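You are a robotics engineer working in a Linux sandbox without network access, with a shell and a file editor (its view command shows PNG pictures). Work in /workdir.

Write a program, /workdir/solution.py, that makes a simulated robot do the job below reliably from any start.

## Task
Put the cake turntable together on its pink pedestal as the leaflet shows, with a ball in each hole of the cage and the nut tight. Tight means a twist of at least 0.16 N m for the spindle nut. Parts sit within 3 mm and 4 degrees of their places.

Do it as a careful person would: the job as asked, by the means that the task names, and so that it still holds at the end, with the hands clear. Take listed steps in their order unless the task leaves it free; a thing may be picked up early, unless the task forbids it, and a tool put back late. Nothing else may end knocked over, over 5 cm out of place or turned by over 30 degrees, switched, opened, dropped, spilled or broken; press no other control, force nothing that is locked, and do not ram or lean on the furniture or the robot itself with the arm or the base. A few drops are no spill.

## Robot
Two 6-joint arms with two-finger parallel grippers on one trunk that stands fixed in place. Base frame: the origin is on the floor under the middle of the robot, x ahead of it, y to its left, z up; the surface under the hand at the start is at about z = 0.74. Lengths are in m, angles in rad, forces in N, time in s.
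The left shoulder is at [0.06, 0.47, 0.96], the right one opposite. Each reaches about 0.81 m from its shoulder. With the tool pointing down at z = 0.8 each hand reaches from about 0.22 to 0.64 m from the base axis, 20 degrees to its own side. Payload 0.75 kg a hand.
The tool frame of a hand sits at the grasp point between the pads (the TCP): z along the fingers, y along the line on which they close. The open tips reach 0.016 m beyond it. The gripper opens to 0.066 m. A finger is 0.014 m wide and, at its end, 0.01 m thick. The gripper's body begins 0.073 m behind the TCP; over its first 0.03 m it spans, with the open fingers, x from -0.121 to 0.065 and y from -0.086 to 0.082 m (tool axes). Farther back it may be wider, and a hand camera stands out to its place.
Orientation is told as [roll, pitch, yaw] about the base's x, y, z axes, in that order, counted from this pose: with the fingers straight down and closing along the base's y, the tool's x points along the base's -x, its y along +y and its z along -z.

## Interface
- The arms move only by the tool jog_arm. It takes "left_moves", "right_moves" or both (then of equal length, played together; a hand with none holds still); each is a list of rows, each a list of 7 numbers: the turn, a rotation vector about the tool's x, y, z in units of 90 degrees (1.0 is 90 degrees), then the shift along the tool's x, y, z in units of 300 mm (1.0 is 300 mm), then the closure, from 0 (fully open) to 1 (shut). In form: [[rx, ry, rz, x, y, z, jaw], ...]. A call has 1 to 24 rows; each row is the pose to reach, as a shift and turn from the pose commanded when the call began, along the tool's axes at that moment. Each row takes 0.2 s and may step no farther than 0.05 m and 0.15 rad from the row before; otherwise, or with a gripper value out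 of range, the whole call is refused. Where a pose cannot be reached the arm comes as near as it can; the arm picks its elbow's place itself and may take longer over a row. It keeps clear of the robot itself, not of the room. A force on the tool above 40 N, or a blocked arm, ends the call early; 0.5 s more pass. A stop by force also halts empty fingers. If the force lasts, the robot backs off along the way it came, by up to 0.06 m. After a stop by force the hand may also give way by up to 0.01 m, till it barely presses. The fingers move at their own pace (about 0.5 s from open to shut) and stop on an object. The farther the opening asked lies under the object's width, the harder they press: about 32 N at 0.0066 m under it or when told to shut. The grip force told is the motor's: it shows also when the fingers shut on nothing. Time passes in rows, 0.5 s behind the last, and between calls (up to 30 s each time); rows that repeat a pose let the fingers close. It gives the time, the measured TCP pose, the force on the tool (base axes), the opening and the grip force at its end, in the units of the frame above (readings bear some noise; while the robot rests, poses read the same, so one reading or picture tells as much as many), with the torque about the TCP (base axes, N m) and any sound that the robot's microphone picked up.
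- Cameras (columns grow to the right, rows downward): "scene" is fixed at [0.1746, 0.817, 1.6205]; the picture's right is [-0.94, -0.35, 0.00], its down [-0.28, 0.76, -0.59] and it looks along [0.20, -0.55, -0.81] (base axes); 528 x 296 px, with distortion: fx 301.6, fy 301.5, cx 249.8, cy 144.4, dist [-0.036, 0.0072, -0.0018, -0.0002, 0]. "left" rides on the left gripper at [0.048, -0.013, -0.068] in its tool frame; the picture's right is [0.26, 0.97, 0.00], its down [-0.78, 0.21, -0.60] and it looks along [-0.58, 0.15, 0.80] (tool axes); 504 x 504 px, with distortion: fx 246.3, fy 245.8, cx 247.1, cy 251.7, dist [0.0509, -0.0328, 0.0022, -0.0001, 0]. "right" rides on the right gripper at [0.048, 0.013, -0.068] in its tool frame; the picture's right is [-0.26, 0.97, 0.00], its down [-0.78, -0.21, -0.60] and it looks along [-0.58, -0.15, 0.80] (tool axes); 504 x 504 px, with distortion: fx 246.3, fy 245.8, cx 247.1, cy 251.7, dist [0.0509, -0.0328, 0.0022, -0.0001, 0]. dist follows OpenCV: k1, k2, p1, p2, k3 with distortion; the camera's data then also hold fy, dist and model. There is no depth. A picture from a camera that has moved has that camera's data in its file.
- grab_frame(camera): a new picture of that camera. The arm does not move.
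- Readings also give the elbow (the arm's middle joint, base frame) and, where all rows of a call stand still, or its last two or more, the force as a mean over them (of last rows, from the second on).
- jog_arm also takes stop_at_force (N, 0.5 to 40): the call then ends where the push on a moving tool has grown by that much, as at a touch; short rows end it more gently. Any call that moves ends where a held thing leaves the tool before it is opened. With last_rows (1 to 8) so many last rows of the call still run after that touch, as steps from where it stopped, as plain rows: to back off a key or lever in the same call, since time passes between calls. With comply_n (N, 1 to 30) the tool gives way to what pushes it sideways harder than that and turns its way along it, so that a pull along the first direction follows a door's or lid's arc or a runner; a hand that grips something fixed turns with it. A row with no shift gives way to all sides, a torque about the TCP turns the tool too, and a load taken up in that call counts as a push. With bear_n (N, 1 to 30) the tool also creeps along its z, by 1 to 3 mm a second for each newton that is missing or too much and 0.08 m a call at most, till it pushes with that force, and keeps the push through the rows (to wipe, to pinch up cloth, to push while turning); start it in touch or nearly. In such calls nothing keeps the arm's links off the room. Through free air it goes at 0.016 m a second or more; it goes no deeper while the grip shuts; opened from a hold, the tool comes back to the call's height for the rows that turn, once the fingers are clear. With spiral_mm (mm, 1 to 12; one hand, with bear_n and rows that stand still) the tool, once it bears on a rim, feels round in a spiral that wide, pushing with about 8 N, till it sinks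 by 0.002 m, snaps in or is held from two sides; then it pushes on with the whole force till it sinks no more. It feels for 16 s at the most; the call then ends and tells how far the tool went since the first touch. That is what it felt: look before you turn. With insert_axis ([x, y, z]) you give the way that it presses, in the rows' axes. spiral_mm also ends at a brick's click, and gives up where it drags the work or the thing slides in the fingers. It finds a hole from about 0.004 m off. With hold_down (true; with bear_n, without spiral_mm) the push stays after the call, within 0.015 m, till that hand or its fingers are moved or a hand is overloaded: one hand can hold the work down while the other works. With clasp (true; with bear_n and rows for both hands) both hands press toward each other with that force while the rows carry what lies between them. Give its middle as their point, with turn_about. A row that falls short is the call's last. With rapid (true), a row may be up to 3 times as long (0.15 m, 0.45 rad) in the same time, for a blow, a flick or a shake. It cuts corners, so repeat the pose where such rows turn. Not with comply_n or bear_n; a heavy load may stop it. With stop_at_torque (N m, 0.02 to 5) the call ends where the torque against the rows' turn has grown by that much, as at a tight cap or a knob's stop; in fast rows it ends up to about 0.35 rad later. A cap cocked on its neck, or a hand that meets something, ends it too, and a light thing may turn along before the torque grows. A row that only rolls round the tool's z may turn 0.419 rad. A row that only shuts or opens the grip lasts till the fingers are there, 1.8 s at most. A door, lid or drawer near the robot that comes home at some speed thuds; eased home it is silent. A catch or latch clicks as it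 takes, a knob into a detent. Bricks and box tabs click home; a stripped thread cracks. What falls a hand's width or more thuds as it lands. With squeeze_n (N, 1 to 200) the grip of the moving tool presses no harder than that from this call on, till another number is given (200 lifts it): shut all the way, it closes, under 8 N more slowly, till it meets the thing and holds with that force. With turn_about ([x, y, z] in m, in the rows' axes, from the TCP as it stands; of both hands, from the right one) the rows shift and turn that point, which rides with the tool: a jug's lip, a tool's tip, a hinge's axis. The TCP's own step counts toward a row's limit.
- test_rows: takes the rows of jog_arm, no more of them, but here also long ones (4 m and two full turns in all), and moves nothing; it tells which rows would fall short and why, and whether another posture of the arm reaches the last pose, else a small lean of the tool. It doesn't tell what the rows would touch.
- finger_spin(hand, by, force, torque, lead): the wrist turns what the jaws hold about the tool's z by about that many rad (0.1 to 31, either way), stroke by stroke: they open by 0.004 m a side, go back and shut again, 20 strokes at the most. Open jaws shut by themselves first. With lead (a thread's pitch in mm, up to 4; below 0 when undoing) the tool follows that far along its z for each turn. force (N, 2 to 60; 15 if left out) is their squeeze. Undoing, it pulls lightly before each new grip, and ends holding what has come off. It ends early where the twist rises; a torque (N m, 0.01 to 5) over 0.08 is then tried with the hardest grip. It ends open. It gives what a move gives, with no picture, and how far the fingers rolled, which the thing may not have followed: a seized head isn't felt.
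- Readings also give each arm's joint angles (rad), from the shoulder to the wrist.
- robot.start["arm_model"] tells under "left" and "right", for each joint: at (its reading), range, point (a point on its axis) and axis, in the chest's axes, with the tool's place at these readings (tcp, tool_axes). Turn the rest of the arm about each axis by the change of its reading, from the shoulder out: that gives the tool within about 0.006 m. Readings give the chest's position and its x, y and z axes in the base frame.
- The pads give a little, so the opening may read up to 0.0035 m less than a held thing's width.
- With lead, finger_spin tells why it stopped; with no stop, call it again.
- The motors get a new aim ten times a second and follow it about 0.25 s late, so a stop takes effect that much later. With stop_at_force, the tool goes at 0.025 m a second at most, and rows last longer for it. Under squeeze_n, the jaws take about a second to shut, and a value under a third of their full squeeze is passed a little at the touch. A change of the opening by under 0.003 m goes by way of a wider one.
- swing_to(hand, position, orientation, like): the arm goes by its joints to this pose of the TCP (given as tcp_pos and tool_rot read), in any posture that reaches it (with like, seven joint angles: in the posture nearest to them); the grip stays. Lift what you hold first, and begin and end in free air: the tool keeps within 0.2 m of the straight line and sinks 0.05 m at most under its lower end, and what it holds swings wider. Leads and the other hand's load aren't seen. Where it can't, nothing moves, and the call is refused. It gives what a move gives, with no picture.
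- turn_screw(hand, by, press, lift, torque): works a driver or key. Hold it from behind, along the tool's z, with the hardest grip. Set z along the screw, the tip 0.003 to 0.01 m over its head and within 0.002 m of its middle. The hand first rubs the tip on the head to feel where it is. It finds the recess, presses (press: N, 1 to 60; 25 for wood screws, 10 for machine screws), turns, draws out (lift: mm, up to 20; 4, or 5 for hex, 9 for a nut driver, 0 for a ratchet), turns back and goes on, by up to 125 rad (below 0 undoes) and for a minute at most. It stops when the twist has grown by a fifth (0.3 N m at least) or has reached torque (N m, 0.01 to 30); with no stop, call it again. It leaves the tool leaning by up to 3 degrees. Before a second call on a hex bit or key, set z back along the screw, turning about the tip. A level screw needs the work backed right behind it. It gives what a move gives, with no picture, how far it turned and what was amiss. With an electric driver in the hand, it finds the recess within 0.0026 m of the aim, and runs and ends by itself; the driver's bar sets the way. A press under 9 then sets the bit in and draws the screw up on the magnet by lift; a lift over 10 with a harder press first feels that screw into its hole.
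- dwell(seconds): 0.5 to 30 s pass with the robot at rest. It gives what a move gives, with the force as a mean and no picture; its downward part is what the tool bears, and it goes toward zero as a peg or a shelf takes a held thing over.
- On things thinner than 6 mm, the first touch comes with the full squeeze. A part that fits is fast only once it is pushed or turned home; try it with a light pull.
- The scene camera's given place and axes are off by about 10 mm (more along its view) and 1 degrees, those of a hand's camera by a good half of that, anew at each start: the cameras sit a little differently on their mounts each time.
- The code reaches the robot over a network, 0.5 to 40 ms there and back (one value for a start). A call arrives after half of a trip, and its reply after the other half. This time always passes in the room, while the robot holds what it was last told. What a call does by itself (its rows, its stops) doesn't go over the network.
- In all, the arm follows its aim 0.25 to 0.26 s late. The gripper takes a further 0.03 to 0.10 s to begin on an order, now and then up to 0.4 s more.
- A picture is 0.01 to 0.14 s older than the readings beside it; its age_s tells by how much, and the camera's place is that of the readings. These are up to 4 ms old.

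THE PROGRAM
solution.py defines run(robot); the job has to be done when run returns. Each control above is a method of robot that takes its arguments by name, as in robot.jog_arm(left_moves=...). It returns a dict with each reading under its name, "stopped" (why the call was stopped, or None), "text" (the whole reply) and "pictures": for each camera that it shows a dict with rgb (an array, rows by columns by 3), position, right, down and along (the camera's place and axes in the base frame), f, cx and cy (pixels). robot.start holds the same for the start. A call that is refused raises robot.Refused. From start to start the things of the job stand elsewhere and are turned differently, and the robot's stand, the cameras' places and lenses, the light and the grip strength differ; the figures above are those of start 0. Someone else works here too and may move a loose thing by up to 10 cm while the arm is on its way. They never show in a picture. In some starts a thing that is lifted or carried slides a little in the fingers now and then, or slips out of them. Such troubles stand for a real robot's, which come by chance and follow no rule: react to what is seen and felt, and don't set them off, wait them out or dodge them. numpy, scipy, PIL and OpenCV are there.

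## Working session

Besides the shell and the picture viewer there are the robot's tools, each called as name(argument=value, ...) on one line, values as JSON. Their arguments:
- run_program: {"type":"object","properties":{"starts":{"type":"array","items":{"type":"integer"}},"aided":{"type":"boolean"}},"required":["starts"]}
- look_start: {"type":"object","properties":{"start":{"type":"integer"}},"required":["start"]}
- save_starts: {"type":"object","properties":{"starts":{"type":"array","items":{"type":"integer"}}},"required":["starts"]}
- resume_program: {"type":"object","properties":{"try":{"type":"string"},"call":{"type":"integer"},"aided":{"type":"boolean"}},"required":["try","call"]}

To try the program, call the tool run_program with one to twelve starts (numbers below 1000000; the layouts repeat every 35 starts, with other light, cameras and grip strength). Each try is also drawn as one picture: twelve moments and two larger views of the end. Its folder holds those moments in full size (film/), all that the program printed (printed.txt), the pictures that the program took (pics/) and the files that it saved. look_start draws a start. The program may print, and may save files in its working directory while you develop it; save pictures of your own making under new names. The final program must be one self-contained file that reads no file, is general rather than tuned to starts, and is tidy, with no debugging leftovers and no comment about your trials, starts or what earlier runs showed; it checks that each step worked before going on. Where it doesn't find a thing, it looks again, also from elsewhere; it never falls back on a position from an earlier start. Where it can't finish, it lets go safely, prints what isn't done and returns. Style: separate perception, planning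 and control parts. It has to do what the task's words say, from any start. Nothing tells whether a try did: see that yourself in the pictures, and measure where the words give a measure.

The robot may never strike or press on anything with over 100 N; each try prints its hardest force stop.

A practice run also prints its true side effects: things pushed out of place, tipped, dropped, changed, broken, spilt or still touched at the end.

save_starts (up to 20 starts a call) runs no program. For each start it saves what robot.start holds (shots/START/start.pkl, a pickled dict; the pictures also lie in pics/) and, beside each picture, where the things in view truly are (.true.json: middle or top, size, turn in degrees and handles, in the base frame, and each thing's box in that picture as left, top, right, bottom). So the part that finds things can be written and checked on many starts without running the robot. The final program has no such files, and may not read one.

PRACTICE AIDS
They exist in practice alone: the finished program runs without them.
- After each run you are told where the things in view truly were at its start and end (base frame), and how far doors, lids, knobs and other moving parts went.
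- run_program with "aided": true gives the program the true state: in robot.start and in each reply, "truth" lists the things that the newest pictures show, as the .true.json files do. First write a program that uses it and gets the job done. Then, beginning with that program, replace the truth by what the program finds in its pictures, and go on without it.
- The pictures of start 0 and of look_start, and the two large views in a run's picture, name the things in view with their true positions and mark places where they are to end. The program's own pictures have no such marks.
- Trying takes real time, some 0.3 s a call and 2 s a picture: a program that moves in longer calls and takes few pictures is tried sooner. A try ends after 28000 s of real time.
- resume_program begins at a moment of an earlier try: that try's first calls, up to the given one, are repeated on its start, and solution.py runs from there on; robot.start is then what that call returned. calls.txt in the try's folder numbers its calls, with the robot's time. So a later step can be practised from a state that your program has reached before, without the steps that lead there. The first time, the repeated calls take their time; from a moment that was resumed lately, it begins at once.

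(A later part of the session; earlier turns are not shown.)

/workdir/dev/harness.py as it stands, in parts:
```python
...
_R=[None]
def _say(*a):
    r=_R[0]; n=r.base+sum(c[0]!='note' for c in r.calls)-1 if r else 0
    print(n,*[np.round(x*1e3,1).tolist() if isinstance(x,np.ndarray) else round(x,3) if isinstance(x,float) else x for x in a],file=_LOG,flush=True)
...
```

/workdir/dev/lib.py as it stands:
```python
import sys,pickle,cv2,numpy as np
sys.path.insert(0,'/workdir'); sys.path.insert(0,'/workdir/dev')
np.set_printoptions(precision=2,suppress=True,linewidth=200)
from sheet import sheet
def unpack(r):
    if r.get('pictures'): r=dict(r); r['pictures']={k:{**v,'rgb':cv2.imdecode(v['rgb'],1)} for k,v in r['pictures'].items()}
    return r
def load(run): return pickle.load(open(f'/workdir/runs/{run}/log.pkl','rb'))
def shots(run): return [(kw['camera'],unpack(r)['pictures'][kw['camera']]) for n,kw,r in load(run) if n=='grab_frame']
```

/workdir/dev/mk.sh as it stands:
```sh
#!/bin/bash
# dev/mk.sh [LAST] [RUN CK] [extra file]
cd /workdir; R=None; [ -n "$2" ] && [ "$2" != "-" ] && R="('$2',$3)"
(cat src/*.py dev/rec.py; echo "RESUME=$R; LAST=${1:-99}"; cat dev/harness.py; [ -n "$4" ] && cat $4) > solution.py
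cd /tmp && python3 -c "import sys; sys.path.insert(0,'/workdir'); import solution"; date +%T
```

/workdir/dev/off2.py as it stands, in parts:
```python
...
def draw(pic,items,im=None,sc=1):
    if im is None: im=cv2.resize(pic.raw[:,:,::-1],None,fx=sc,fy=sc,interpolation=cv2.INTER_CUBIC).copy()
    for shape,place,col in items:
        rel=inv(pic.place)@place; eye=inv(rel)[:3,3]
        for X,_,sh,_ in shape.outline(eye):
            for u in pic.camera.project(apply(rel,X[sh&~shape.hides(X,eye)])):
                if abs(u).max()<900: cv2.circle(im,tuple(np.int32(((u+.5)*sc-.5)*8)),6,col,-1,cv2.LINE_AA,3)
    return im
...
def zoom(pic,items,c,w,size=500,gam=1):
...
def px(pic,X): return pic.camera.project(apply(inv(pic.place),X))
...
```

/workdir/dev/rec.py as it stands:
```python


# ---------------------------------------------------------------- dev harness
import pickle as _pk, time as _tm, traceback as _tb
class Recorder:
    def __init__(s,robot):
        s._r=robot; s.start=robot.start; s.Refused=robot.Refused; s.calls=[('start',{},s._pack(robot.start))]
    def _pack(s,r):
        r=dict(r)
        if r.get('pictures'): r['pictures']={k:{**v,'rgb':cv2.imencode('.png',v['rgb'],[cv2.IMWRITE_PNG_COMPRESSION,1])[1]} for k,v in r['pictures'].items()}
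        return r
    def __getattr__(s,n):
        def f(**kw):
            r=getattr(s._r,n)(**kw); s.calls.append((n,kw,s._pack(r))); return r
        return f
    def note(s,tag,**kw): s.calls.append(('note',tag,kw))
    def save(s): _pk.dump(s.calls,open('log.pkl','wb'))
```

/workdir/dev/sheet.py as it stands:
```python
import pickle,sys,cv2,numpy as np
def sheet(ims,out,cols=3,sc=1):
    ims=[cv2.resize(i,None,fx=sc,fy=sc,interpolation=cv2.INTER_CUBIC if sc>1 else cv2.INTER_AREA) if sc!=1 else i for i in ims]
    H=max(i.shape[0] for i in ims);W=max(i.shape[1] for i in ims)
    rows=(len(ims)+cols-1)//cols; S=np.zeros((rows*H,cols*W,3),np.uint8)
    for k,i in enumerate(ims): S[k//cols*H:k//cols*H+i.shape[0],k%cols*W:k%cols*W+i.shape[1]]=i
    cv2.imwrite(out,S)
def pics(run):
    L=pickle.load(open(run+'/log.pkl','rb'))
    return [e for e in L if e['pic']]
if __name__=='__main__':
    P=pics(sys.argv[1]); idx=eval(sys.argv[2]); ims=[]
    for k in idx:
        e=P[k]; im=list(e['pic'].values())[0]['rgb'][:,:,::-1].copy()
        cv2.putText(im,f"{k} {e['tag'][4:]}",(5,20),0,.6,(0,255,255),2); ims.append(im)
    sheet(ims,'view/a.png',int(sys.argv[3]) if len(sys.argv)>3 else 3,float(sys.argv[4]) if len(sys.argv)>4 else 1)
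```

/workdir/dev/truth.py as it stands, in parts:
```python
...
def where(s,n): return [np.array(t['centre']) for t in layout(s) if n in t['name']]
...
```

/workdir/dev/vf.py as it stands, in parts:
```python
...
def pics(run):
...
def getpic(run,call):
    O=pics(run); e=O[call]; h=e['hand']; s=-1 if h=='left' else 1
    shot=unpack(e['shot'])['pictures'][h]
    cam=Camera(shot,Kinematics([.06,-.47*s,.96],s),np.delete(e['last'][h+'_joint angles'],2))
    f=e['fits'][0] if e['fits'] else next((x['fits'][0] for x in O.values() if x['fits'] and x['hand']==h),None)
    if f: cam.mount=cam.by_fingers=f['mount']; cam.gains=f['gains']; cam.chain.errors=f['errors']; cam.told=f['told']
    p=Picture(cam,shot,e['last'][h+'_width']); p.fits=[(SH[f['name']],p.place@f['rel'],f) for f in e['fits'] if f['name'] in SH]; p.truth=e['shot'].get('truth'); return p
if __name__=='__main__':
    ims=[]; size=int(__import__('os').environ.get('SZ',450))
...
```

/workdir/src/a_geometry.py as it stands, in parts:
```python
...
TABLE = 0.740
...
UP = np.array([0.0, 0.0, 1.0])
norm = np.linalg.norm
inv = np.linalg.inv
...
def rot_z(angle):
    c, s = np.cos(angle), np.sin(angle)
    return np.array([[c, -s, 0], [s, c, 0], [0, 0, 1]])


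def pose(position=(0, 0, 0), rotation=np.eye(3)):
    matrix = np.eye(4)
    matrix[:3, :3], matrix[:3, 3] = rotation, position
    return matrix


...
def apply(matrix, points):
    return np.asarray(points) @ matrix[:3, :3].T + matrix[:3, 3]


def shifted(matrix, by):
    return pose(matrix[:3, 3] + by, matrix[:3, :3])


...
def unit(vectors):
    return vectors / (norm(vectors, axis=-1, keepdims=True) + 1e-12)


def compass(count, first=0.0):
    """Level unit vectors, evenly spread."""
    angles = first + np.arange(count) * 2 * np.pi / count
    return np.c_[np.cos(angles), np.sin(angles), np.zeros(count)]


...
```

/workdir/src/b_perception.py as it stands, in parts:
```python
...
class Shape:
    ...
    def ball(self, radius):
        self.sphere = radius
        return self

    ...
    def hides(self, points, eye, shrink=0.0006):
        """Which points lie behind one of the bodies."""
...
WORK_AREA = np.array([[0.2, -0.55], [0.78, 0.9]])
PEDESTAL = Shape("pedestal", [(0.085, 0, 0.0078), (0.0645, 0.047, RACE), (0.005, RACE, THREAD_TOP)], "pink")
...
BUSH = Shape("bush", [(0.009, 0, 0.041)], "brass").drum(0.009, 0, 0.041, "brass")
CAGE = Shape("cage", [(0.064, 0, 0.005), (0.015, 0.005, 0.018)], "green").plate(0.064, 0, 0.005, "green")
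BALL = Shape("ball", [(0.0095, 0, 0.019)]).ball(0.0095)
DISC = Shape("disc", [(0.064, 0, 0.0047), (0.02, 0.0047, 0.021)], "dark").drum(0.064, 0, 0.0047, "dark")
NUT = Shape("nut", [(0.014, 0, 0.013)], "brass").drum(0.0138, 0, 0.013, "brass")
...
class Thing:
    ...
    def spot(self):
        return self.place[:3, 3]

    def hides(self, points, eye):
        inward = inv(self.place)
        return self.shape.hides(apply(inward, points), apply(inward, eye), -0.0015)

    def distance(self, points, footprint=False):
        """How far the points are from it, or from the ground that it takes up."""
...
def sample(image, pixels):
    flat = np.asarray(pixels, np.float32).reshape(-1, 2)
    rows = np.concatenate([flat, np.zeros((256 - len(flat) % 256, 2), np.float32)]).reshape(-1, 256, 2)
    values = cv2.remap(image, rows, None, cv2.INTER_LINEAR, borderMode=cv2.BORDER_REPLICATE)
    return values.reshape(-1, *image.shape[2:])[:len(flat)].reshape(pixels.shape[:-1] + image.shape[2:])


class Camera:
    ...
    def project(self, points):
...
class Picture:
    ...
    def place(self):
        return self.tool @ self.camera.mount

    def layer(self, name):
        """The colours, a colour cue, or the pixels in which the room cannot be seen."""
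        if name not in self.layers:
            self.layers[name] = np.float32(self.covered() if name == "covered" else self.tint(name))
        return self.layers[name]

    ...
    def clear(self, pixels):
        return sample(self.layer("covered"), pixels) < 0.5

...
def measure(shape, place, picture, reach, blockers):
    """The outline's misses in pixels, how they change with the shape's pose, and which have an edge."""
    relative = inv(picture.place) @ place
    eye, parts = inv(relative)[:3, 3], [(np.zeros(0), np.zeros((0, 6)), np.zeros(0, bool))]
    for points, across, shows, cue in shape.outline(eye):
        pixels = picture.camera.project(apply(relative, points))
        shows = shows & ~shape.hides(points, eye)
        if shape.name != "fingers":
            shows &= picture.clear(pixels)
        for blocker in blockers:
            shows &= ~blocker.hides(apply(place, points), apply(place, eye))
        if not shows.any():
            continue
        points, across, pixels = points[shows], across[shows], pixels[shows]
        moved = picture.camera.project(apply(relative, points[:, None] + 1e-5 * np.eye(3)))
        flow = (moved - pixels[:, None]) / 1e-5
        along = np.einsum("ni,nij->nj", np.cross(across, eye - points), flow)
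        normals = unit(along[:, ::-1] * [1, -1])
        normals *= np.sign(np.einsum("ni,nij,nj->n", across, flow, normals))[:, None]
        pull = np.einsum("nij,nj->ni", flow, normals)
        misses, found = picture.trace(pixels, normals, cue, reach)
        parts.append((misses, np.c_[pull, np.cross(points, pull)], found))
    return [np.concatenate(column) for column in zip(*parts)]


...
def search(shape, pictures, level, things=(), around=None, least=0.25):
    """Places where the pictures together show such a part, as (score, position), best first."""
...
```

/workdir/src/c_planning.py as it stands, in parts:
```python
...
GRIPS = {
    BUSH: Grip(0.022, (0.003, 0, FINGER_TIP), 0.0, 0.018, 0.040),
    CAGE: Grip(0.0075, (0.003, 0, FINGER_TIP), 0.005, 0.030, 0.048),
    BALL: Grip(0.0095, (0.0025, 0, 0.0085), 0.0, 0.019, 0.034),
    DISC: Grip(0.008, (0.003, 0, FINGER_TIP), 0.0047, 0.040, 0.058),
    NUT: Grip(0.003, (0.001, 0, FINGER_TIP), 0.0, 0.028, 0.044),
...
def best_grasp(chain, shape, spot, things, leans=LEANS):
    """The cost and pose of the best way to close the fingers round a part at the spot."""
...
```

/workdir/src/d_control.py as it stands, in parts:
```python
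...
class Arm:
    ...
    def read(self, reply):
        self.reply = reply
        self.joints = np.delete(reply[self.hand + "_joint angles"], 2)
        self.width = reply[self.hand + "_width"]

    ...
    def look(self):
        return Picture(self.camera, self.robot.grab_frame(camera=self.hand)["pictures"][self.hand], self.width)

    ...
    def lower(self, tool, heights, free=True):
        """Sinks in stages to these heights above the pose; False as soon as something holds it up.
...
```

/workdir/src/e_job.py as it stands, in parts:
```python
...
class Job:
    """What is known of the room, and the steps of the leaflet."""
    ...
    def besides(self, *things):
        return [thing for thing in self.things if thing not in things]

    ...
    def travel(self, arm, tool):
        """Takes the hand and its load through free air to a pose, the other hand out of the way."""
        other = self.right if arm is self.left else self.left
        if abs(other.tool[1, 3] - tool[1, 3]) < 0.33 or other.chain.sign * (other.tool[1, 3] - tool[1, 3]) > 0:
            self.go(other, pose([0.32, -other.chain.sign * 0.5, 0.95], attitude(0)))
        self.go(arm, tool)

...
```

View /workdir/view/a.png

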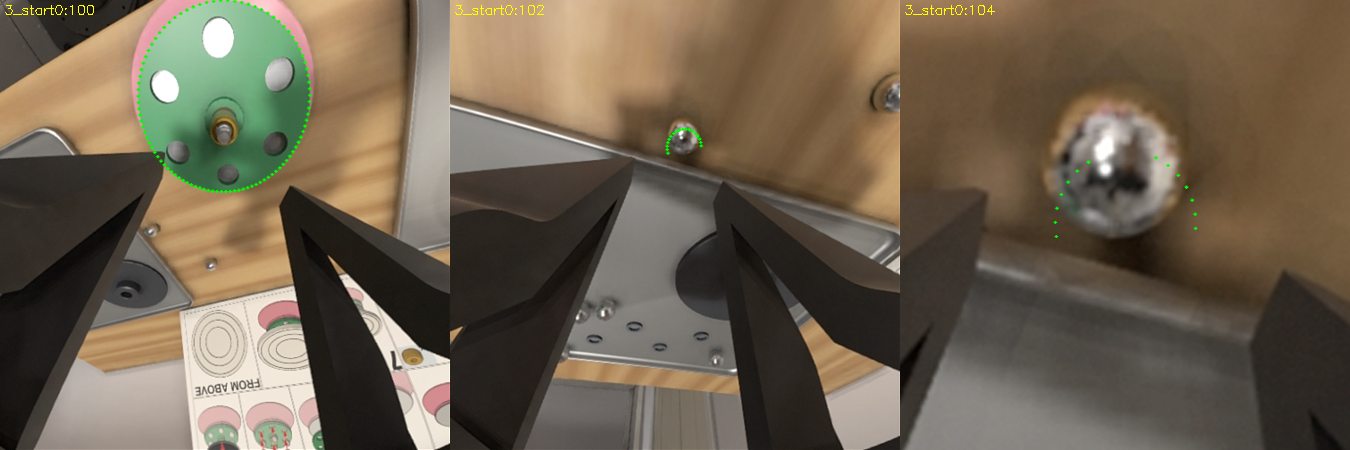

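```bash
cd /workdir && python3 - <<'E'
p='src/b_perception.py'; s=open(p).read()
s=s.replace("shows = shows & ~shape.hides(points, eye)\n","shows = shows & (bool(shape.sphere) | ~shape.hides(points, eye))\n")
open(p,'w').write(s)
E
sed -i 's/X\[sh&~shape.hides(X,eye)\]/X[sh\&(bool(shape.sphere)|~shape.hides(X,eye))]/' dev/off2.py
cat > dev/e2.py <<'E'
def _tour(self):
    for thing in sorted([t for t in self.things if t.shape in GRIPS],key=lambda t:-t.spot[1]):
        plans=[(*best_grasp(a.chain,thing.shape,thing.spot,self.besides(thing))[:2],a) for a in self.arms]
        cost,tool,arm=min(plans,key=lambda p:p[0]); _say('THING',thing.shape.name,thing.spot,float(cost))
        if tool is None: continue
        grip=GRIPS[thing.shape]; arm.jaw=1-grip.opening/arm.OPEN; clear=thing.shape.height-grip.height+0.015
        self.travel(arm,shifted(tool,(clear+.03)*UP))
        for k in range(2):
            p=arm.look(); _R[0].note('fit',name=thing.shape.name,rel=inv(p.place)@thing.place,guess=inv(p.place)@thing.place,share=0,mount=p.camera.mount,gains=p.camera.gains,errors=p.camera.chain.errors,told=p.camera.told)
            if k==0: arm.lower(tool,[clear])
Job.steps=lambda s:[s.survey,lambda:_tour(s)]
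E
dev/mk.sh 99 - - dev/e2.py
```

```text
11:30:50
```

run_program(starts=[7,27,15,9,13,28])

```text
start 7: the program ran to its end; ended at 196 s after 86 calls; force stops 0; side effects: none; picture: runs/014_start7/film.png
truly, at the start (base frame, m): turntable pedestal middle [0.446, 0.099, 0.794], turned 173.0 degrees; brass bush middle [0.593, 0.147, 0.761], turned -79.0 degrees; ball cage middle [0.43, -0.14, 0.753], turned -90.0 degrees; steel ball middle [0.513, -0.285, 0.753], turned 42.0 degrees; steel ball middle [0.374, -0.381, 0.749], turned -136.0 degrees; steel ball middle [0.304, -0.173, 0.749], turned -154.0 degrees; steel ball middle [0.316, -0.073, 0.749], turned 37.0 degrees; steel ball middle [0.619, 0.083, 0.749], turned 36.0 degrees; steel ball middle [0.586, 0.0, 0.749], turned -83.0 degrees; bearing disc middle [0.59, -0.14, 0.754], turned -90.0 degrees; turntable platter middle [0.411, 0.505, 0.763], turned 164.0 degrees; spindle nut middle [0.314, 0.39, 0.746], turned 47.0 degrees; bearing tray middle [0.51, -0.195, 0.746], turned -90.0 degrees; platter tray middle [0.505, 0.421, 0.772], turned -92.0 degrees
truly, at the end (base frame, m): turntable pedestal middle [0.446, 0.099, 0.794], turned 173.0 degrees; brass bush middle [0.593, 0.147, 0.761], turned -79.0 degrees; ball cage middle [0.43, -0.14, 0.753], turned -90.0 degrees; steel ball middle [0.513, -0.285, 0.753], turned 42.0 degrees; steel ball middle [0.374, -0.381, 0.749], turned -136.0 degrees; steel ball middle [0.304, -0.173, 0.749], turned -154.0 degrees; steel ball middle [0.316, -0.073, 0.749], turned 37.0 degrees; steel ball middle [0.619, 0.083, 0.749], turned 36.0 degrees; steel ball middle [0.586, 0.0, 0.749], turned -83.0 degrees; bearing disc middle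 [0.59, -0.14, 0.754], turned -90.0 degrees; turntable platter middle [0.411, 0.505, 0.763], turned 164.0 degrees; spindle nut middle [0.314, 0.39, 0.746], turned 47.0 degrees; bearing tray middle [0.51, -0.195, 0.746], turned -90.0 degrees; platter tray middle [0.505, 0.421, 0.772], turned -92.0 degrees
ck 0 0; ck 1 43; end 86

start 27: the program ran to its end; ended at 202 s after 90 calls; force stops 0; side effects: none; picture: runs/014_start27/film.png
truly, at the start (base frame, m): turntable pedestal middle [0.486, 0.357, 0.794], turned -84.0 degrees; brass bush middle [0.607, 0.343, 0.761], turned -75.0 degrees; ball cage middle [0.38, 0.11, 0.753], turned -90.0 degrees; steel ball middle [0.535, -0.049, 0.753], turned -107.0 degrees; steel ball middle [0.488, -0.058, 0.753], turned 22.0 degrees; steel ball middle [0.421, -0.145, 0.749], turned 138.0 degrees; steel ball middle [0.364, 0.283, 0.749], turned 87.0 degrees; steel ball middle [0.546, 0.001, 0.756], turned 8.0 degrees; steel ball middle [0.58, -0.047, 0.753], turned -110.0 degrees; bearing disc middle [0.556, 0.109, 0.754], turned 167.0 degrees; turntable platter middle [0.406, 0.772, 0.763], turned 170.0 degrees; spindle nut middle [0.314, 0.494, 0.746], turned -87.0 degrees; bearing tray middle [0.46, 0.055, 0.746], turned -90.0 degrees; turntable leaflet middle [0.742, 0.36, 0.873], turned -90.0 degrees
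truly, at the end (base frame, m): turntable pedestal middle [0.486, 0.357, 0.794], turned -84.0 degrees; brass bush middle [0.607, 0.343, 0.761], turned -75.0 degrees; ball cage middle [0.38, 0.11, 0.753], turned -90.0 degrees; steel ball middle [0.535, -0.049, 0.753], turned -107.0 degrees; steel ball middle [0.488, -0.058, 0.753], turned 22.0 degrees; steel ball middle [0.421, -0.145, 0.749], turned 138.0 degrees; steel ball middle [0.364, 0.283, 0.749], turned 87.0 degrees; steel ball middle [0.546, 0.001, 0.756], turned 8.0 degrees; steel ball middle [0.58, -0.047, 0.753], turned -110.0 degrees; bearing disc middle [0.556, 0.109, 0.754], turned 167.0 degrees; turntable platter middle [0.406, 0.772, 0.763], turned 170.0 degrees; spindle nut middle [0.314, 0.494, 0.746], turned -87.0 degrees; bearing tray middle [0.46, 0.055, 0.746], turned -90.0 degrees; platter tray middle [0.454, 0.682, 0.772], turned -89.0 degrees
ck 0 0; ck 1 44; end 90

start 15: the program ran to its end; ended at 188 s after 86 calls; force stops 0; side effects: none; picture: runs/014_start15/film.png
truly, at the start (base frame, m): turntable pedestal middle [0.481, 0.276, 0.794], turned -68.0 degrees; brass bush middle [0.287, 0.28, 0.761], turned -152.0 degrees; ball cage middle [0.344, 0.008, 0.753], turned -67.0 degrees; steel ball middle [0.355, -0.109, 0.753], turned 1.0 degrees; steel ball middle [0.653, -0.132, 0.749], turned -5.0 degrees; steel ball middle [0.327, -0.152, 0.753], turned 62.0 degrees; steel ball middle [0.374, -0.216, 0.749], turned -178.0 degrees; steel ball middle [0.529, -0.243, 0.749], turned 176.0 degrees; steel ball middle [0.436, -0.141, 0.753], turned 177.0 degrees; bearing disc middle [0.526, 0.012, 0.754], turned -91.0 degrees; turntable platter middle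 [0.373, 0.67, 0.763], turned -37.0 degrees; spindle nut middle [0.329, 0.341, 0.746], turned 165.0 degrees; bearing tray middle [0.445, -0.041, 0.746], turned -91.0 degrees; turntable leaflet middle [0.742, 0.26, 0.873], turned -90.0 degrees
truly, at the end (base frame, m): turntable pedestal middle [0.481, 0.276, 0.794], turned -68.0 degrees; brass bush middle [0.287, 0.28, 0.761], turned -152.0 degrees; ball cage middle [0.344, 0.008, 0.753], turned -67.0 degrees; steel ball middle [0.355, -0.109, 0.753], turned 1.0 degrees; steel ball middle [0.653, -0.132, 0.749], turned -5.0 degrees; steel ball middle [0.374, -0.216, 0.749], turned -178.0 degrees; steel ball middle [0.529, -0.243, 0.749], turned 176.0 degrees; steel ball middle [0.436, -0.141, 0.753], turned 177.0 degrees; bearing disc middle [0.526, 0.012, 0.754], turned -91.0 degrees; turntable platter middle [0.373, 0.67, 0.763], turned -37.0 degrees; spindle nut middle [0.329, 0.341, 0.746], turned 165.0 degrees; platter tray middle [0.45, 0.603, 0.772], turned -89.0 degrees; bearing tray middle [0.445, -0.041, 0.746], turned -91.0 degrees
ck 0 0; ck 1 42; end 86

start 9: the program ran to its end; ended at 190 s after 85 calls; force stops 0; side effects: none; picture: runs/014_start9/film.png
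truly, at the start (base frame, m): turntable pedestal middle [0.469, 0.272, 0.794], turned 86.0 degrees; brass bush middle [0.422, 0.397, 0.761], turned -81.0 degrees; ball cage middle [0.43, 0.01, 0.753], turned -90.0 degrees; steel ball middle [0.424, -0.121, 0.753], turned 117.0 degrees; steel ball middle [0.568, -0.24, 0.749], turned 165.0 degrees; steel ball middle [0.531, -0.24, 0.749], turned 0.0 degrees; steel ball middle [0.422, 0.127, 0.749], turned 9.0 degrees; steel ball middle [0.66, 0.159, 0.749], turned 54.0 degrees; steel ball middle [0.339, 0.146, 0.749], turned 101.0 degrees; bearing disc middle [0.59, 0.01, 0.754], turned -90.0 degrees; turntable platter middle [0.533, 0.572, 0.789], turned -90.0 degrees; spindle nut middle [0.377, 0.49, 0.75], turned -15.0 degrees; bearing tray middle [0.51, -0.045, 0.746], turned -90.0 degrees
truly, at the end (base frame, m): turntable pedestal middle [0.469, 0.272, 0.794], turned 86.0 degrees; brass bush middle [0.422, 0.397, 0.761], turned -81.0 degrees; ball cage middle [0.43, 0.01, 0.753], turned -90.0 degrees; steel ball middle [0.424, -0.121, 0.753], turned 117.0 degrees; steel ball middle [0.568, -0.24, 0.749], turned 165.0 degrees; steel ball middle [0.531, -0.24, 0.749], turned 0.0 degrees; steel ball middle [0.422, 0.127, 0.749], turned 9.0 degrees; steel ball middle [0.339, 0.146, 0.749], turned 101.0 degrees; bearing disc middle [0.59, 0.01, 0.754], turned -90.0 degrees; turntable platter middle [0.533, 0.572, 0.789], turned -90.0 degrees; spindle nut middle [0.377, 0.49, 0.75], turned -15.0 degrees; bearing tray middle [0.51, -0.045, 0.746], turned -90.0 degrees; platter tray middle [0.488, 0.571, 0.772], turned -90.0 degrees; turntable leaflet middle [0.797, 0.15, 0.873], turned -89.0 degrees
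ck 0 0; ck 1 41; end 85

start 13: the program ran to its end; ended at 185 s after 84 calls; force stops 0; side effects: none; picture: runs/014_start13/film.png
truly, at the start (base frame, m): turntable pedestal middle [0.536, 0.226, 0.794], turned -168.0 degrees; brass bush middle [0.373, 0.612, 0.765], turned 139.0 degrees; ball cage middle [0.43, -0.04, 0.753], turned -90.0 degrees; steel ball middle [0.606, -0.22, 0.753], turned 30.0 degrees; steel ball middle [0.572, -0.182, 0.753], turned -78.0 degrees; steel ball middle [0.714, -0.239, 0.749], turned 74.0 degrees; steel ball middle [0.403, 0.059, 0.749], turned 0.0 degrees; steel ball middle [0.415, -0.274, 0.749], turned 48.0 degrees; steel ball middle [0.314, -0.095, 0.749], turned -114.0 degrees; bearing disc middle [0.593, -0.07, 0.754], turned -90.0 degrees; turntable platter middle [0.545, 0.547, 0.789], turned -88.0 degrees; spindle nut middle [0.333, 0.211, 0.746], turned -62.0 degrees; bearing tray middle [0.51, -0.095, 0.746], turned -90.0 degrees
truly, at the end (base frame, m): turntable pedestal middle [0.536, 0.226, 0.794], turned -168.0 degrees; ball cage middle [0.43, -0.04, 0.753], turned -90.0 degrees; steel ball middle [0.606, -0.22, 0.753], turned 30.0 degrees; steel ball middle [0.572, -0.182, 0.753], turned -78.0 degrees; steel ball middle [0.714, -0.239, 0.749], turned 74.0 degrees; steel ball middle [0.403, 0.059, 0.749], turned 0.0 degrees; steel ball middle [0.415, -0.274, 0.749], turned 48.0 degrees; steel ball middle [0.314, -0.095, 0.749], turned -114.0 degrees; bearing disc middle [0.593, -0.07, 0.754], turned -90.0 degrees; turntable platter middle [0.545, 0.547, 0.789], turned -88.0 degrees; spindle nut middle [0.346, 0.149, 0.746], turned -63.0 degrees; bearing tray middle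 [0.51, -0.095, 0.746], turned -90.0 degrees; platter tray middle [0.5, 0.546, 0.772], turned -88.0 degrees
ck 0 0; ck 1 40; end 84

start 28: the program ran to its end; ended at 194 s after 89 calls; force stops 0; side effects: none; picture: runs/014_start28/film.png
truly, at the start (base frame, m): turntable pedestal middle [0.324, 0.068, 0.794], turned -14.0 degrees; brass bush middle [0.502, 0.186, 0.761], turned 18.0 degrees; ball cage middle [0.37, -0.199, 0.753], turned -92.0 degrees; steel ball middle [0.464, 0.034, 0.749], turned -166.0 degrees; steel ball middle [0.263, -0.082, 0.749], turned 16.0 degrees; steel ball middle [0.525, -0.02, 0.749], turned -77.0 degrees; steel ball middle [0.484, -0.306, 0.753], turned 61.0 degrees; steel ball middle [0.544, -0.354, 0.753], turned 35.0 degrees; steel ball middle [0.579, -0.017, 0.749], turned 175.0 degrees; bearing disc middle [0.53, -0.206, 0.754], turned -92.0 degrees; turntable platter middle [0.491, 0.369, 0.789], turned -88.0 degrees; spindle nut middle [0.342, 0.429, 0.75], turned 106.0 degrees; bearing tray middle [0.448, -0.257, 0.746], turned -92.0 degrees
truly, at the end (base frame, m): turntable pedestal middle [0.324, 0.068, 0.794], turned -14.0 degrees; brass bush middle [0.502, 0.186, 0.761], turned 18.0 degrees; ball cage middle [0.37, -0.199, 0.753], turned -92.0 degrees; steel ball middle [0.464, 0.034, 0.749], turned -166.0 degrees; steel ball middle [0.263, -0.082, 0.749], turned 16.0 degrees; steel ball middle [0.525, -0.02, 0.749], turned -77.0 degrees; steel ball middle [0.484, -0.306, 0.753], turned 61.0 degrees; steel ball middle [0.544, -0.354, 0.753], turned 35.0 degrees; steel ball middle [0.579, -0.017, 0.749], turned 175.0 degrees; bearing disc middle [0.53, -0.206, 0.754], turned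 -92.0 degrees; turntable platter middle [0.491, 0.369, 0.789], turned -88.0 degrees; spindle nut middle [0.342, 0.429, 0.75], turned 106.0 degrees; bearing tray middle [0.448, -0.257, 0.746], turned -92.0 degrees; platter tray middle [0.446, 0.367, 0.772], turned -88.0 degrees; turntable leaflet middle [0.744, 0.047, 0.873], turned -89.0 degrees
ck 0 0; ck 1 45; end 89
```

```bash
cd /workdir/dev && export OMP_NUM_THREADS=1 OPENBLAS_NUM_THREADS=1; cat > t8.py <<'E'
from vf import *
RUNS=[f'014_start{s}' for s in (7,27,15,9,13,28)]
def items(name):
    out=[]
    for r in RUNS:
        for c,e in pics(r).items():
            if e['fits'] and e['fits'][0]['name']==name: p=getpic(r,c); p.tag=f'{r[9:]}:{c}'; out.append(p)
    return out
def grid(ims,n):
    while len(ims)%n: ims.append(0*ims[0])
    cv2.imwrite('/workdir/view/a.png',np.vstack([np.hstack(ims[i:i+n]) for i in range(0,len(ims),n)]))
def crop(p,place,shape,its,size=130,k=2.0,g=.8):
    X=place[:3,3]+shape.height/2*UP; c=px(p,X); w=2*k*max(shape.radius,shape.height/3)*250/apply(inv(p.place),X)[2]
    im=zoom(p,its,c,w,size,g); cv2.putText(im,p.tag,(2,10),0,.35,(0,255,255)); return im
if __name__=='__main__':
    P=items('ball'); ims=[]
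    for p in P: ims.append(crop(p,p.fits[0][1],BALL,[],115))
    grid(ims,12)
E
python3 t8.py; grep -h "THING" ../runs/014_*/dev.txt | awk '{print $3,$NF}' | sort | tr '\n' ';'
```

```text
ball 0.0;ball 0.0;ball 0.0;ball 0.0;ball 0.0;ball 0.0;ball 0.0;ball 0.0;ball 0.001;ball 0.001;ball 0.001;ball 0.013;ball 0.016;ball 0.017;ball 0.018;ball 0.019;ball 0.02;ball 0.02;ball 0.02;ball 0.02;ball 0.03;ball 0.041;ball 0.091;ball 0.183;ball 0.239;ball 0.248;ball 0.352;ball 0.524;ball 0.526;ball 0.748;ball 0.748;ball 0.834;ball 1.014;ball 1.325;ball 1.504;ball 1.614;bush 0.0;bush 0.001;bush 0.001;bush 0.036;bush 0.17;bush 0.216;cage 0.0;cage 0.0;cage 0.0;cage 0.0;cage 0.0;cage 0.001;disc 0.0;disc 0.112;disc 0.216;disc 0.52;disc 0.521;disc 1.229;nut 0.001;nut 0.057;nut 0.145;nut 0.182;nut 0.305;nut 0.346;
```

View /workdir/view/a.png

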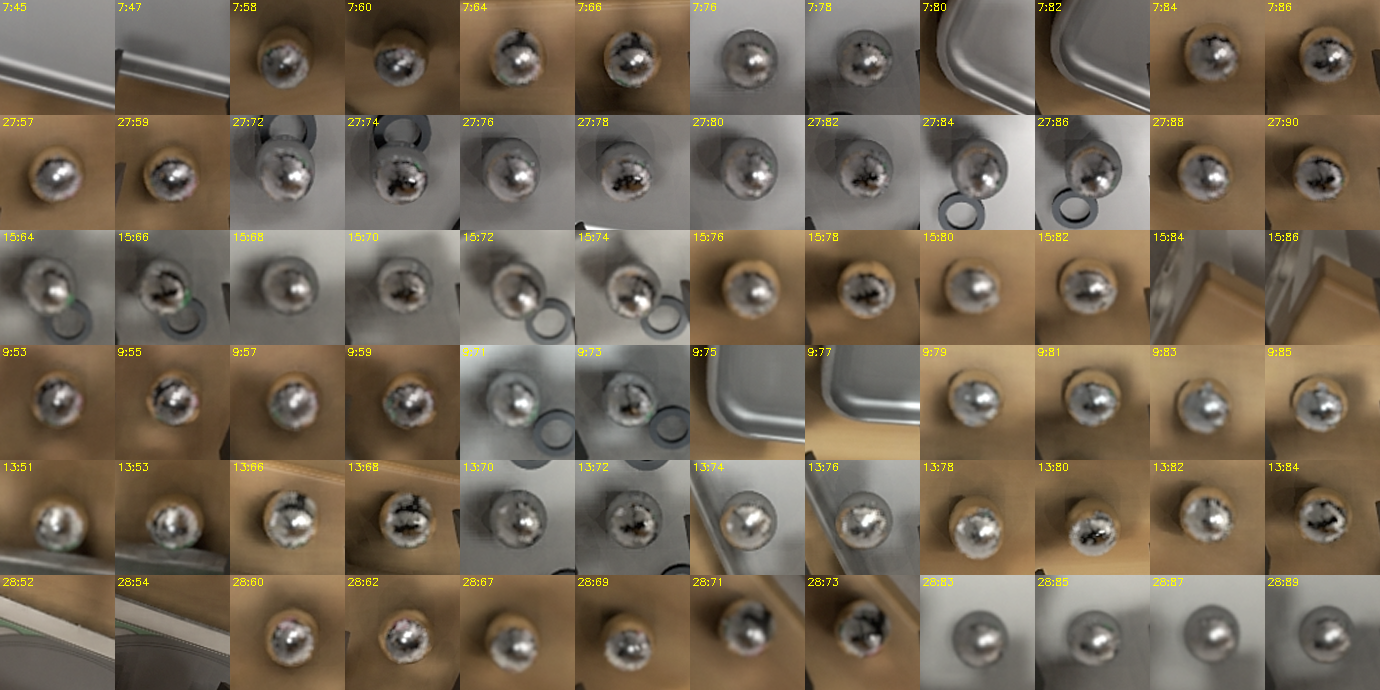

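```bash
cd /workdir/dev && export OMP_NUM_THREADS=1 OPENBLAS_NUM_THREADS=1; cat > off3.py <<'E'
from t8 import *
import pickle as _pk
exec(''.join(open(f).read() for f in sorted(glob.glob('/workdir/src/[de]_*.py'))))
def ck(run,k=1):
    class U(_pk.Unpickler):
        def persistent_load(s,i): return None if i=='robot' else SH[i[1:]] if i[0]=='S' else globals()[i[1:]]
    return U(open(f'/workdir/runs/{run}/ck{k}.pkl','rb')).load()
def frame(job,s,things=None):
    pl={t.shape.name:t.spot for t in things or job.things if t.shape in (PEDESTAL,CAGE,DISC)}
    A=np.array([where(s,n)[0][:2] for n in pl]); B=np.array([v[:2] for v in pl.values()]); a,b=A-A.mean(0),B-B.mean(0)
    th=np.arctan2((a[:,0]*b[:,1]-a[:,1]*b[:,0]).sum(),(a*b).sum()); R=rot_z(th); return pose(np.r_[B.mean(0),0]-R@np.r_[A.mean(0),0],R)
SURV=[(f'014_start{s}',s) for s in (7,27,15,9,13,28)]+[(f'012_start{s}',s) for s in (0,2,5,31)]
E
cat > t9.py <<'E'
from off3 import *
ims=[]
for run,s in SURV:
    job=ck(run); G=frame(job,s); T=[apply(G,b) for b in where(s,'steel')]
    th=[t for t in job.things if t.shape is not BALL]
    C=search(BALL,job.pictures,TABLE+.002,th,least=.1)
    print(s,[t.shape.name[:4] for t in th],' '.join('%.2f%s'%(sc,'*' if min(norm((sp-t)[:2]) for t in T)<.008 else '') for sc,sp in C[:9]))
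    for t in T:
        if min(norm((sp-t)[:2]) for sc,sp in C[:6])>.008:
            print('   missed',t*1e3); row=[]
            for p in sorted(job.pictures,key=lambda p:norm(p.place[:3,3]-t)):
                if p.clear(px(p,t)[None])[0]: p.tag=f'{s} %.2f'%norm(p.place[:3,3]-t); row.append(crop(p,pose(t-.0095*UP),BALL,[],115,3))
            ims+=(row+[np.zeros((115,115,3),np.uint8)]*8)[:8]
grid(ims,8)
E
python3 t9.py
```

```text
7 ['plat', 'pede', 'cage', 'disc', 'leaf', 'tray', 'tray', 'bush', 'nut'] 0.93* 0.82* 0.79* 0.74* 0.60 0.47 0.45* 0.45* 0.42
   missed [ 304.38 -171.27  749.  ]
   missed [617.78  86.69 749.  ]
27 ['pede', 'plat', 'cage', 'disc', 'leaf', 'tray', 'tray', 'bush', 'nut'] 0.93* 0.90* 0.86* 0.83* 0.78* 0.66* 0.58 0.48 0.47
15 ['plat', 'pede', 'disc', 'cage', 'leaf', 'tray', 'tray', 'bush', 'nut'] 0.82* 0.77* 0.74* 0.67* 0.64* 0.48 0.46* 0.43 0.41
   missed [ 660.01 -127.13  749.  ]
9 ['plat', 'pede', 'cage', 'disc', 'leaf', 'tray', 'tray', 'bush', 'nut'] 0.78* 0.71* 0.67* 0.65* 0.62* 0.58 0.38 0.37* 0.35
   missed [657.66 151.19 749.  ]
13 ['plat', 'pede', 'cage', 'disc', 'leaf', 'tray', 'tray', 'bush', 'nut'] 0.83* 0.81* 0.75* 0.70* 0.61* 0.48* 0.42 0.41 0.40
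28 ['plat', 'pede', 'cage', 'disc', 'leaf', 'tray', 'tray', 'bush', 'nut'] 0.85* 0.83* 0.72* 0.67* 0.48* 0.39 0.39 0.37* 0.34
   missed [578.72 -11.4  749.  ]
0 ['plat', 'pede', 'cage', 'disc', 'leaf', 'tray', 'tray', 'bush', 'nut'] 0.93* 0.79* 0.75* 0.67* 0.66* 0.60* 0.45 0.43 0.40
2 ['plat', 'pede', 'disc', 'cage', 'leaf', 'tray', 'tray', 'bush', 'nut'] 0.82* 0.72* 0.66* 0.62* 0.60* 0.50* 0.38 0.36 0.35
5 ['pede', 'disc', 'cage', 'leaf', 'tray', 'tray', 'bush', 'nut'] 0.92* 0.85* 0.84* 0.80* 0.74* 0.65* 0.45 0.33 0.31
31 ['pede', 'cage', 'disc', 'leaf', 'tray', 'tray', 'bush', 'nut'] 0.81* 0.79* 0.75* 0.72* 0.69* 0.61* 0.58 0.40 0.37
```

View /workdir/view/a.png

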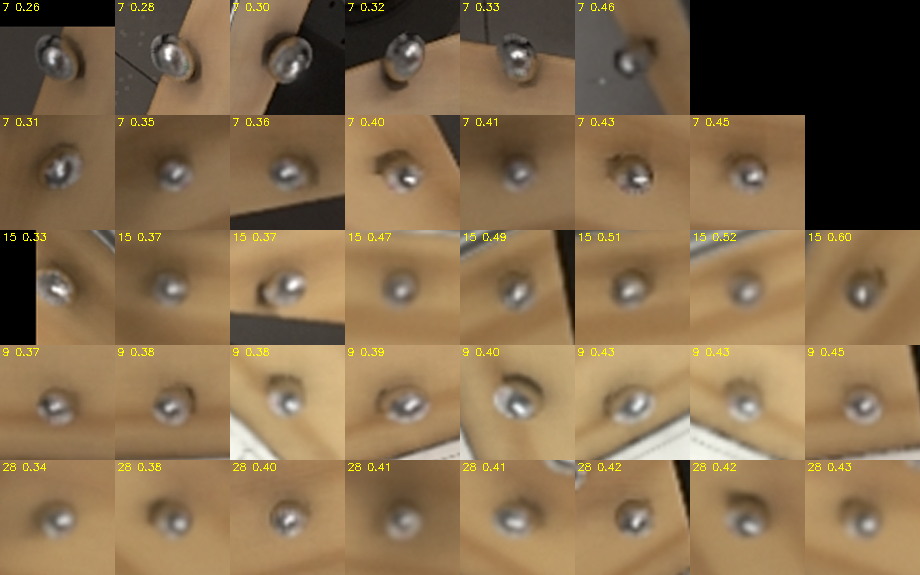

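```bash
cd /workdir/dev && export OMP_NUM_THREADS=1 OPENBLAS_NUM_THREADS=1; nproc; free -g | head -2; cat > t10.py <<'E'
from off3 import *
from multiprocessing import Pool
RAD=np.array([0.15,0.35,0.55,0.75,0.95,1.2,1.5])
def polar(picture,spots,r=.0095):
    sight = apply(inv(picture.place), spots + r * UP)
    level = unit(np.cross(sight, [0, 1, 0]))
    middle = picture.camera.project(sight)
    axes = np.stack([picture.camera.project(sight + r * way) - middle for way in (level, np.cross(unit(sight), level))],1)
    core = picture.camera.project(apply(inv(picture.place), spots + 1.2*r * UP))-middle
    pat=RAD[:,None,None]*compass(16)[:,:2]
    pixels=middle[:,None,None]+np.einsum('rai,nij->nraj',pat,axes)+core[:,None,None]*(RAD<.9)[:,None,None]
    return pixels
def data(a):
    run,s=a; job=ck(run); G=frame(job,s); T=np.array([apply(G,b) for b in where(s,'steel')]); T[:,2]-=.0095
    th=[t for t in job.things if t.shape is not BALL]
    C=[]
    for k in range(3):
        sub=job.pictures if k==0 else job.pictures[k-1::2]
        import off2
        C+=[sp for sc,sp in search(BALL,sub,TABLE+.002,th,least=.0)]
    rng=np.random.default_rng(s)
    # refine truth with the search hit
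    for i,t in enumerate(T):
        f=search(BALL,job.pictures,t[2],around=(t,.005),least=.2)
        if f: T[i,:2]=(f[0][1][:2]+t[:2])/2
    neg=np.array([c+[*rng.normal(0,.003*(j>0),2),0] for c in C for j in range(6)]+[[*rng.uniform(*WORK_AREA),.742] for _ in range(500)])
    neg=neg[np.min(norm((neg[:,None]-T)[...,:2],axis=2),1)>.007]
    for t in th: neg=neg[t.distance(neg+.008*UP,True)>.004]
    S=np.vstack([T,neg]); y=np.r_[np.ones(6),np.zeros(len(neg))]; out=[]
    for ip,p in enumerate(job.pictures):
        m=S+.0095*UP; rg=norm(m-p.place[:3,3],axis=1); k=np.flatnonzero((rg<.52)&p.clear(px(p,m))&(abs(px(p,m)-250)<250).all(1))
        for t in th: k=k[~t.hides(m[k],p.place[:3,3])]
        if not len(k): continue
        P=polar(p,S[k]); ok=p.clear(P).mean((1,2))>.85
        out.append((np.c_[np.full(len(k),s),k,y[k],rg[k],0*k][ok],np.float16(sample(p.layer('colour'),P))[ok]))
    if run.startswith('014'):
        for c,e in pics(run).items():
            if not e['fits']: continue
            p=getpic(run,c); m=S+.0095*UP; rg=norm(m-p.place[:3,3],axis=1); k=np.flatnonzero((rg<.3)&p.clear(px(p,m))&(abs(px(p,m)-250)<250).all(1))
            for t in th: k=k[~t.hides(m[k],p.place[:3,3])]
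            if not len(k): continue
            P=polar(p,S[k]); ok=p.clear(P).mean((1,2))>.85
            out.append((np.c_[np.full(len(k),s),k,y[k],rg[k],0*k+1][ok],np.float16(sample(p.layer('colour'),P))[ok]))
    return [np.concatenate(c) for c in zip(*out)]
if __name__=='__main__':
    D=[np.concatenate(c) for c in zip(*Pool(4).map(data,SURV))]; pickle.dump(D,open('/tmp/ball.pkl','wb')); print(D[0].shape,D[0][:,2].sum())
E
time python3 t10.py
cat > t11.py <<'E'
from lib import *
from scipy.optimize import minimize
M,C=pickle.load(open('/tmp/ball.pkl','rb')); C=np.float32(C); y=M[:,2]
light=np.log(C.mean(-1)+8); blue=np.log(C[...,2]+8)-np.log(C[...,0]+8); n=len(y)
core=np.sort(light[:,:3].reshape(n,-1)); top=core[:,-3:].mean(1); rim=light[:,3]; out=light[:,5:]
ground=np.median(out,(1,2))
def ends(o):
    o=o.max(1); return np.minimum(o[:,:8],o[:,8:]).max(1)
F={}
F['glint']=np.minimum(top-np.maximum(core[:,:24].mean(1),np.sort(rim)[:,-5]),.6)
F['spot']=np.clip(top-ends(light[:,4:6]),-.2,.5)
F['spot2']=np.clip(top-ends(out),-.2,.5)
F['bluespot']=np.clip(blue[:,:3].mean((1,2))-ends(blue[:,5:]),-.2,.4)
F['blue2']=np.clip(blue[:,:3].mean((1,2))-np.median(blue[:,5:],(1,2)),-.2,.4)
F['tint']=np.minimum(abs(blue[:,:2].mean((1,2))),.6)
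F['unrest']=np.minimum(np.sort(abs(out[:,1]-ground[:,None]))[:,:12].mean(1),.2)
L=np.log(C+8); g=np.linalg.norm(np.diff(L,axis=1),axis=-1)
F['ring']=np.log(np.sort(g[:,2:5].max(1))[:,2:6].mean(1)+.03)
F['ringlow']=np.log(np.sort(g[:,1:5].sum(1))[:,:3].mean(1)+.05)
F['outer']=np.log(np.sort(g[:,5])[:,:12].mean(1)+.03)
F['shade']=np.clip(ground-np.median(light[:,3:5],(1,2)),-.3,.2)
F['std']=np.log(core.std(1)+.03)
F['bright']=np.clip(top-ground,-.3,.6)
F['green']=np.minimum(abs(L[:,:3,:,1]-L[:,:3][...,[0,2]].mean(-1)).mean((1,2)),.2)
def train(keys,pr=False):
    X=np.c_[np.array([F[k] for k in keys]).T,np.ones(n)]; w=np.where(y>0,6,1)
    def f(b):
        z=X@b; return (w*np.logaddexp(0,z*(1-2*y))).sum()+.02*b@b, X.T@(w*(1/(1+np.exp(-z))-y))+.04*b
    r=minimize(f,np.zeros(X.shape[1]),jac=True,method='BFGS'); z=X@r.x
    if pr:
        print(dict(zip(keys+['1'],r.x.round(1).tolist())),round(r.fun))
        for s in np.unique(M[:,0]):
            k=(M[:,0]==s)&(M[:,4]==0); i=M[k,1].astype(int); wt=1/np.maximum(M[k,3],.2)**2
            sc=np.bincount(i,np.clip(z[k],-5,8)*wt+5*wt)/(np.bincount(i,wt)+2)-5; print(int(s),np.sort(sc[:6]).round(1),np.sort(sc[6:])[-2:].round(1),end=' | ')
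        k=(M[:,4]==1)&(M[:,3]<.17); print('\nclose pos',np.sort(z[k&(y>0)])[:8].round(1),(k&(y>0)).sum(),'neg',np.sort(z[k&(y==0)])[-6:].round(1))
    return r.fun
keys=[]
for _ in range(8):
    keys.append(min((k for k in F if k not in keys),key=lambda k:train(keys+[k]))); print(keys[-1],round(train(keys)),end='; ')
print(); train(keys[:5],True); train(keys[:7],True)
E
python3 t11.py
```

```text
1
               total        used        free      shared  buff/cache   available
Mem:               3           0           3           0           0           3
(20402, 5) 437.0
glint 3188; ringlow 1774; spot 1309; bluespot 1116; green 996; shade 903; outer 866; tint 833; 
{'glint': 6.7, 'ringlow': 3.5, 'spot': 9.6, 'bluespot': 6.9, 'green': -62.8, '1': -4.1} 996
0 [1.1 1.2 1.2 1.5 3.9 4.3] [-2.5 -2.4] | 2 [3.2 3.6 4.5 4.5 4.8 5.1] [-2.3 -1.3] | 5 [1.3 2.8 4.  4.  4.1 4.5] [-2.8 -2.3] | 7 [0.6 2.4 3.7 4.9 4.9 5.4] [-1.7 -1. ] | 9 [1.3 1.9 3.3 4.  4.1 4.2] [-0.5  0.6] | 13 [0.6 1.1 1.9 3.8 4.2 5.3] [-3.2 -1.7] | 15 [1.2 1.5 2.3 2.7 3.5 4.6] [-2.2 -2.1] | 27 [0.6 0.8 0.9 0.9 4.6 4.8] [-3.4 -3.1] | 28 [-0.2  0.4  2.1  3.1  4.   4.4] [-2.4 -0.8] | 31 [1.5 1.6 4.1 4.1 4.4 4.5] [-1.6 -1.2] | 
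close pos [-0.4 -0.4 -0.1  0.1  0.3  1.   1.3  1.4] 92 neg [2.9 3.1 3.3 3.3 4.7 6.7]
{'glint': 3.9, 'ringlow': 3.4, 'spot': 12.2, 'bluespot': 6.6, 'green': -56.8, 'shade': 11.2, 'outer': 1.6, '1': -1.4} 866
0 [1.5 1.7 2.1 2.2 4.5 4.8] [-2.7 -2.7] | 2 [2.9 4.4 4.7 4.9 5.2 5.7] [-2.3 -1.4] | 5 [1.7 3.8 4.3 5.  5.1 5.6] [-3.4 -2.9] | 7 [1.  2.4 3.3 3.8 5.5 6.4] [-1.8 -1.6] | 9 [1.8 2.2 3.  4.2 4.9 5.1] [-1.   0.4] | 13 [0.8 1.7 2.2 4.3 5.  6.4] [-3.1 -1.9] | 15 [2.  2.  3.4 3.5 3.6 4.8] [-2.8 -2.2] | 27 [1.2 1.3 1.5 1.9 5.  5.6] [-3.6 -3. ] | 28 [-0.2  0.5  2.4  3.1  4.7  5.7] [-2.1 -0.4] | 31 [2.  2.1 4.  4.6 5.4 6.6] [-2.2 -1.5] | 
close pos [-1.3 -0.6  0.4  0.5  0.9  1.1  1.3  1.4] 92 neg [3.7 4.3 4.6 5.6 6.1 8. ]
real	1m7.076s
user	1m20.681s
sys	0m44.936s
```

```bash
cd /workdir/dev && export OMP_NUM_THREADS=1 OPENBLAS_NUM_THREADS=1; cat > t12.py <<'E'
from t8 import *
ims=[]
for n,sh,k in(('bush',BUSH,1.5),('nut',NUT,1.5)):
    for p in items(n): ims.append(crop(p,p.fits[0][1],sh,[],230,k,.7))
grid(ims,6)
E
python3 t12.py
```

```text
(no output)
```

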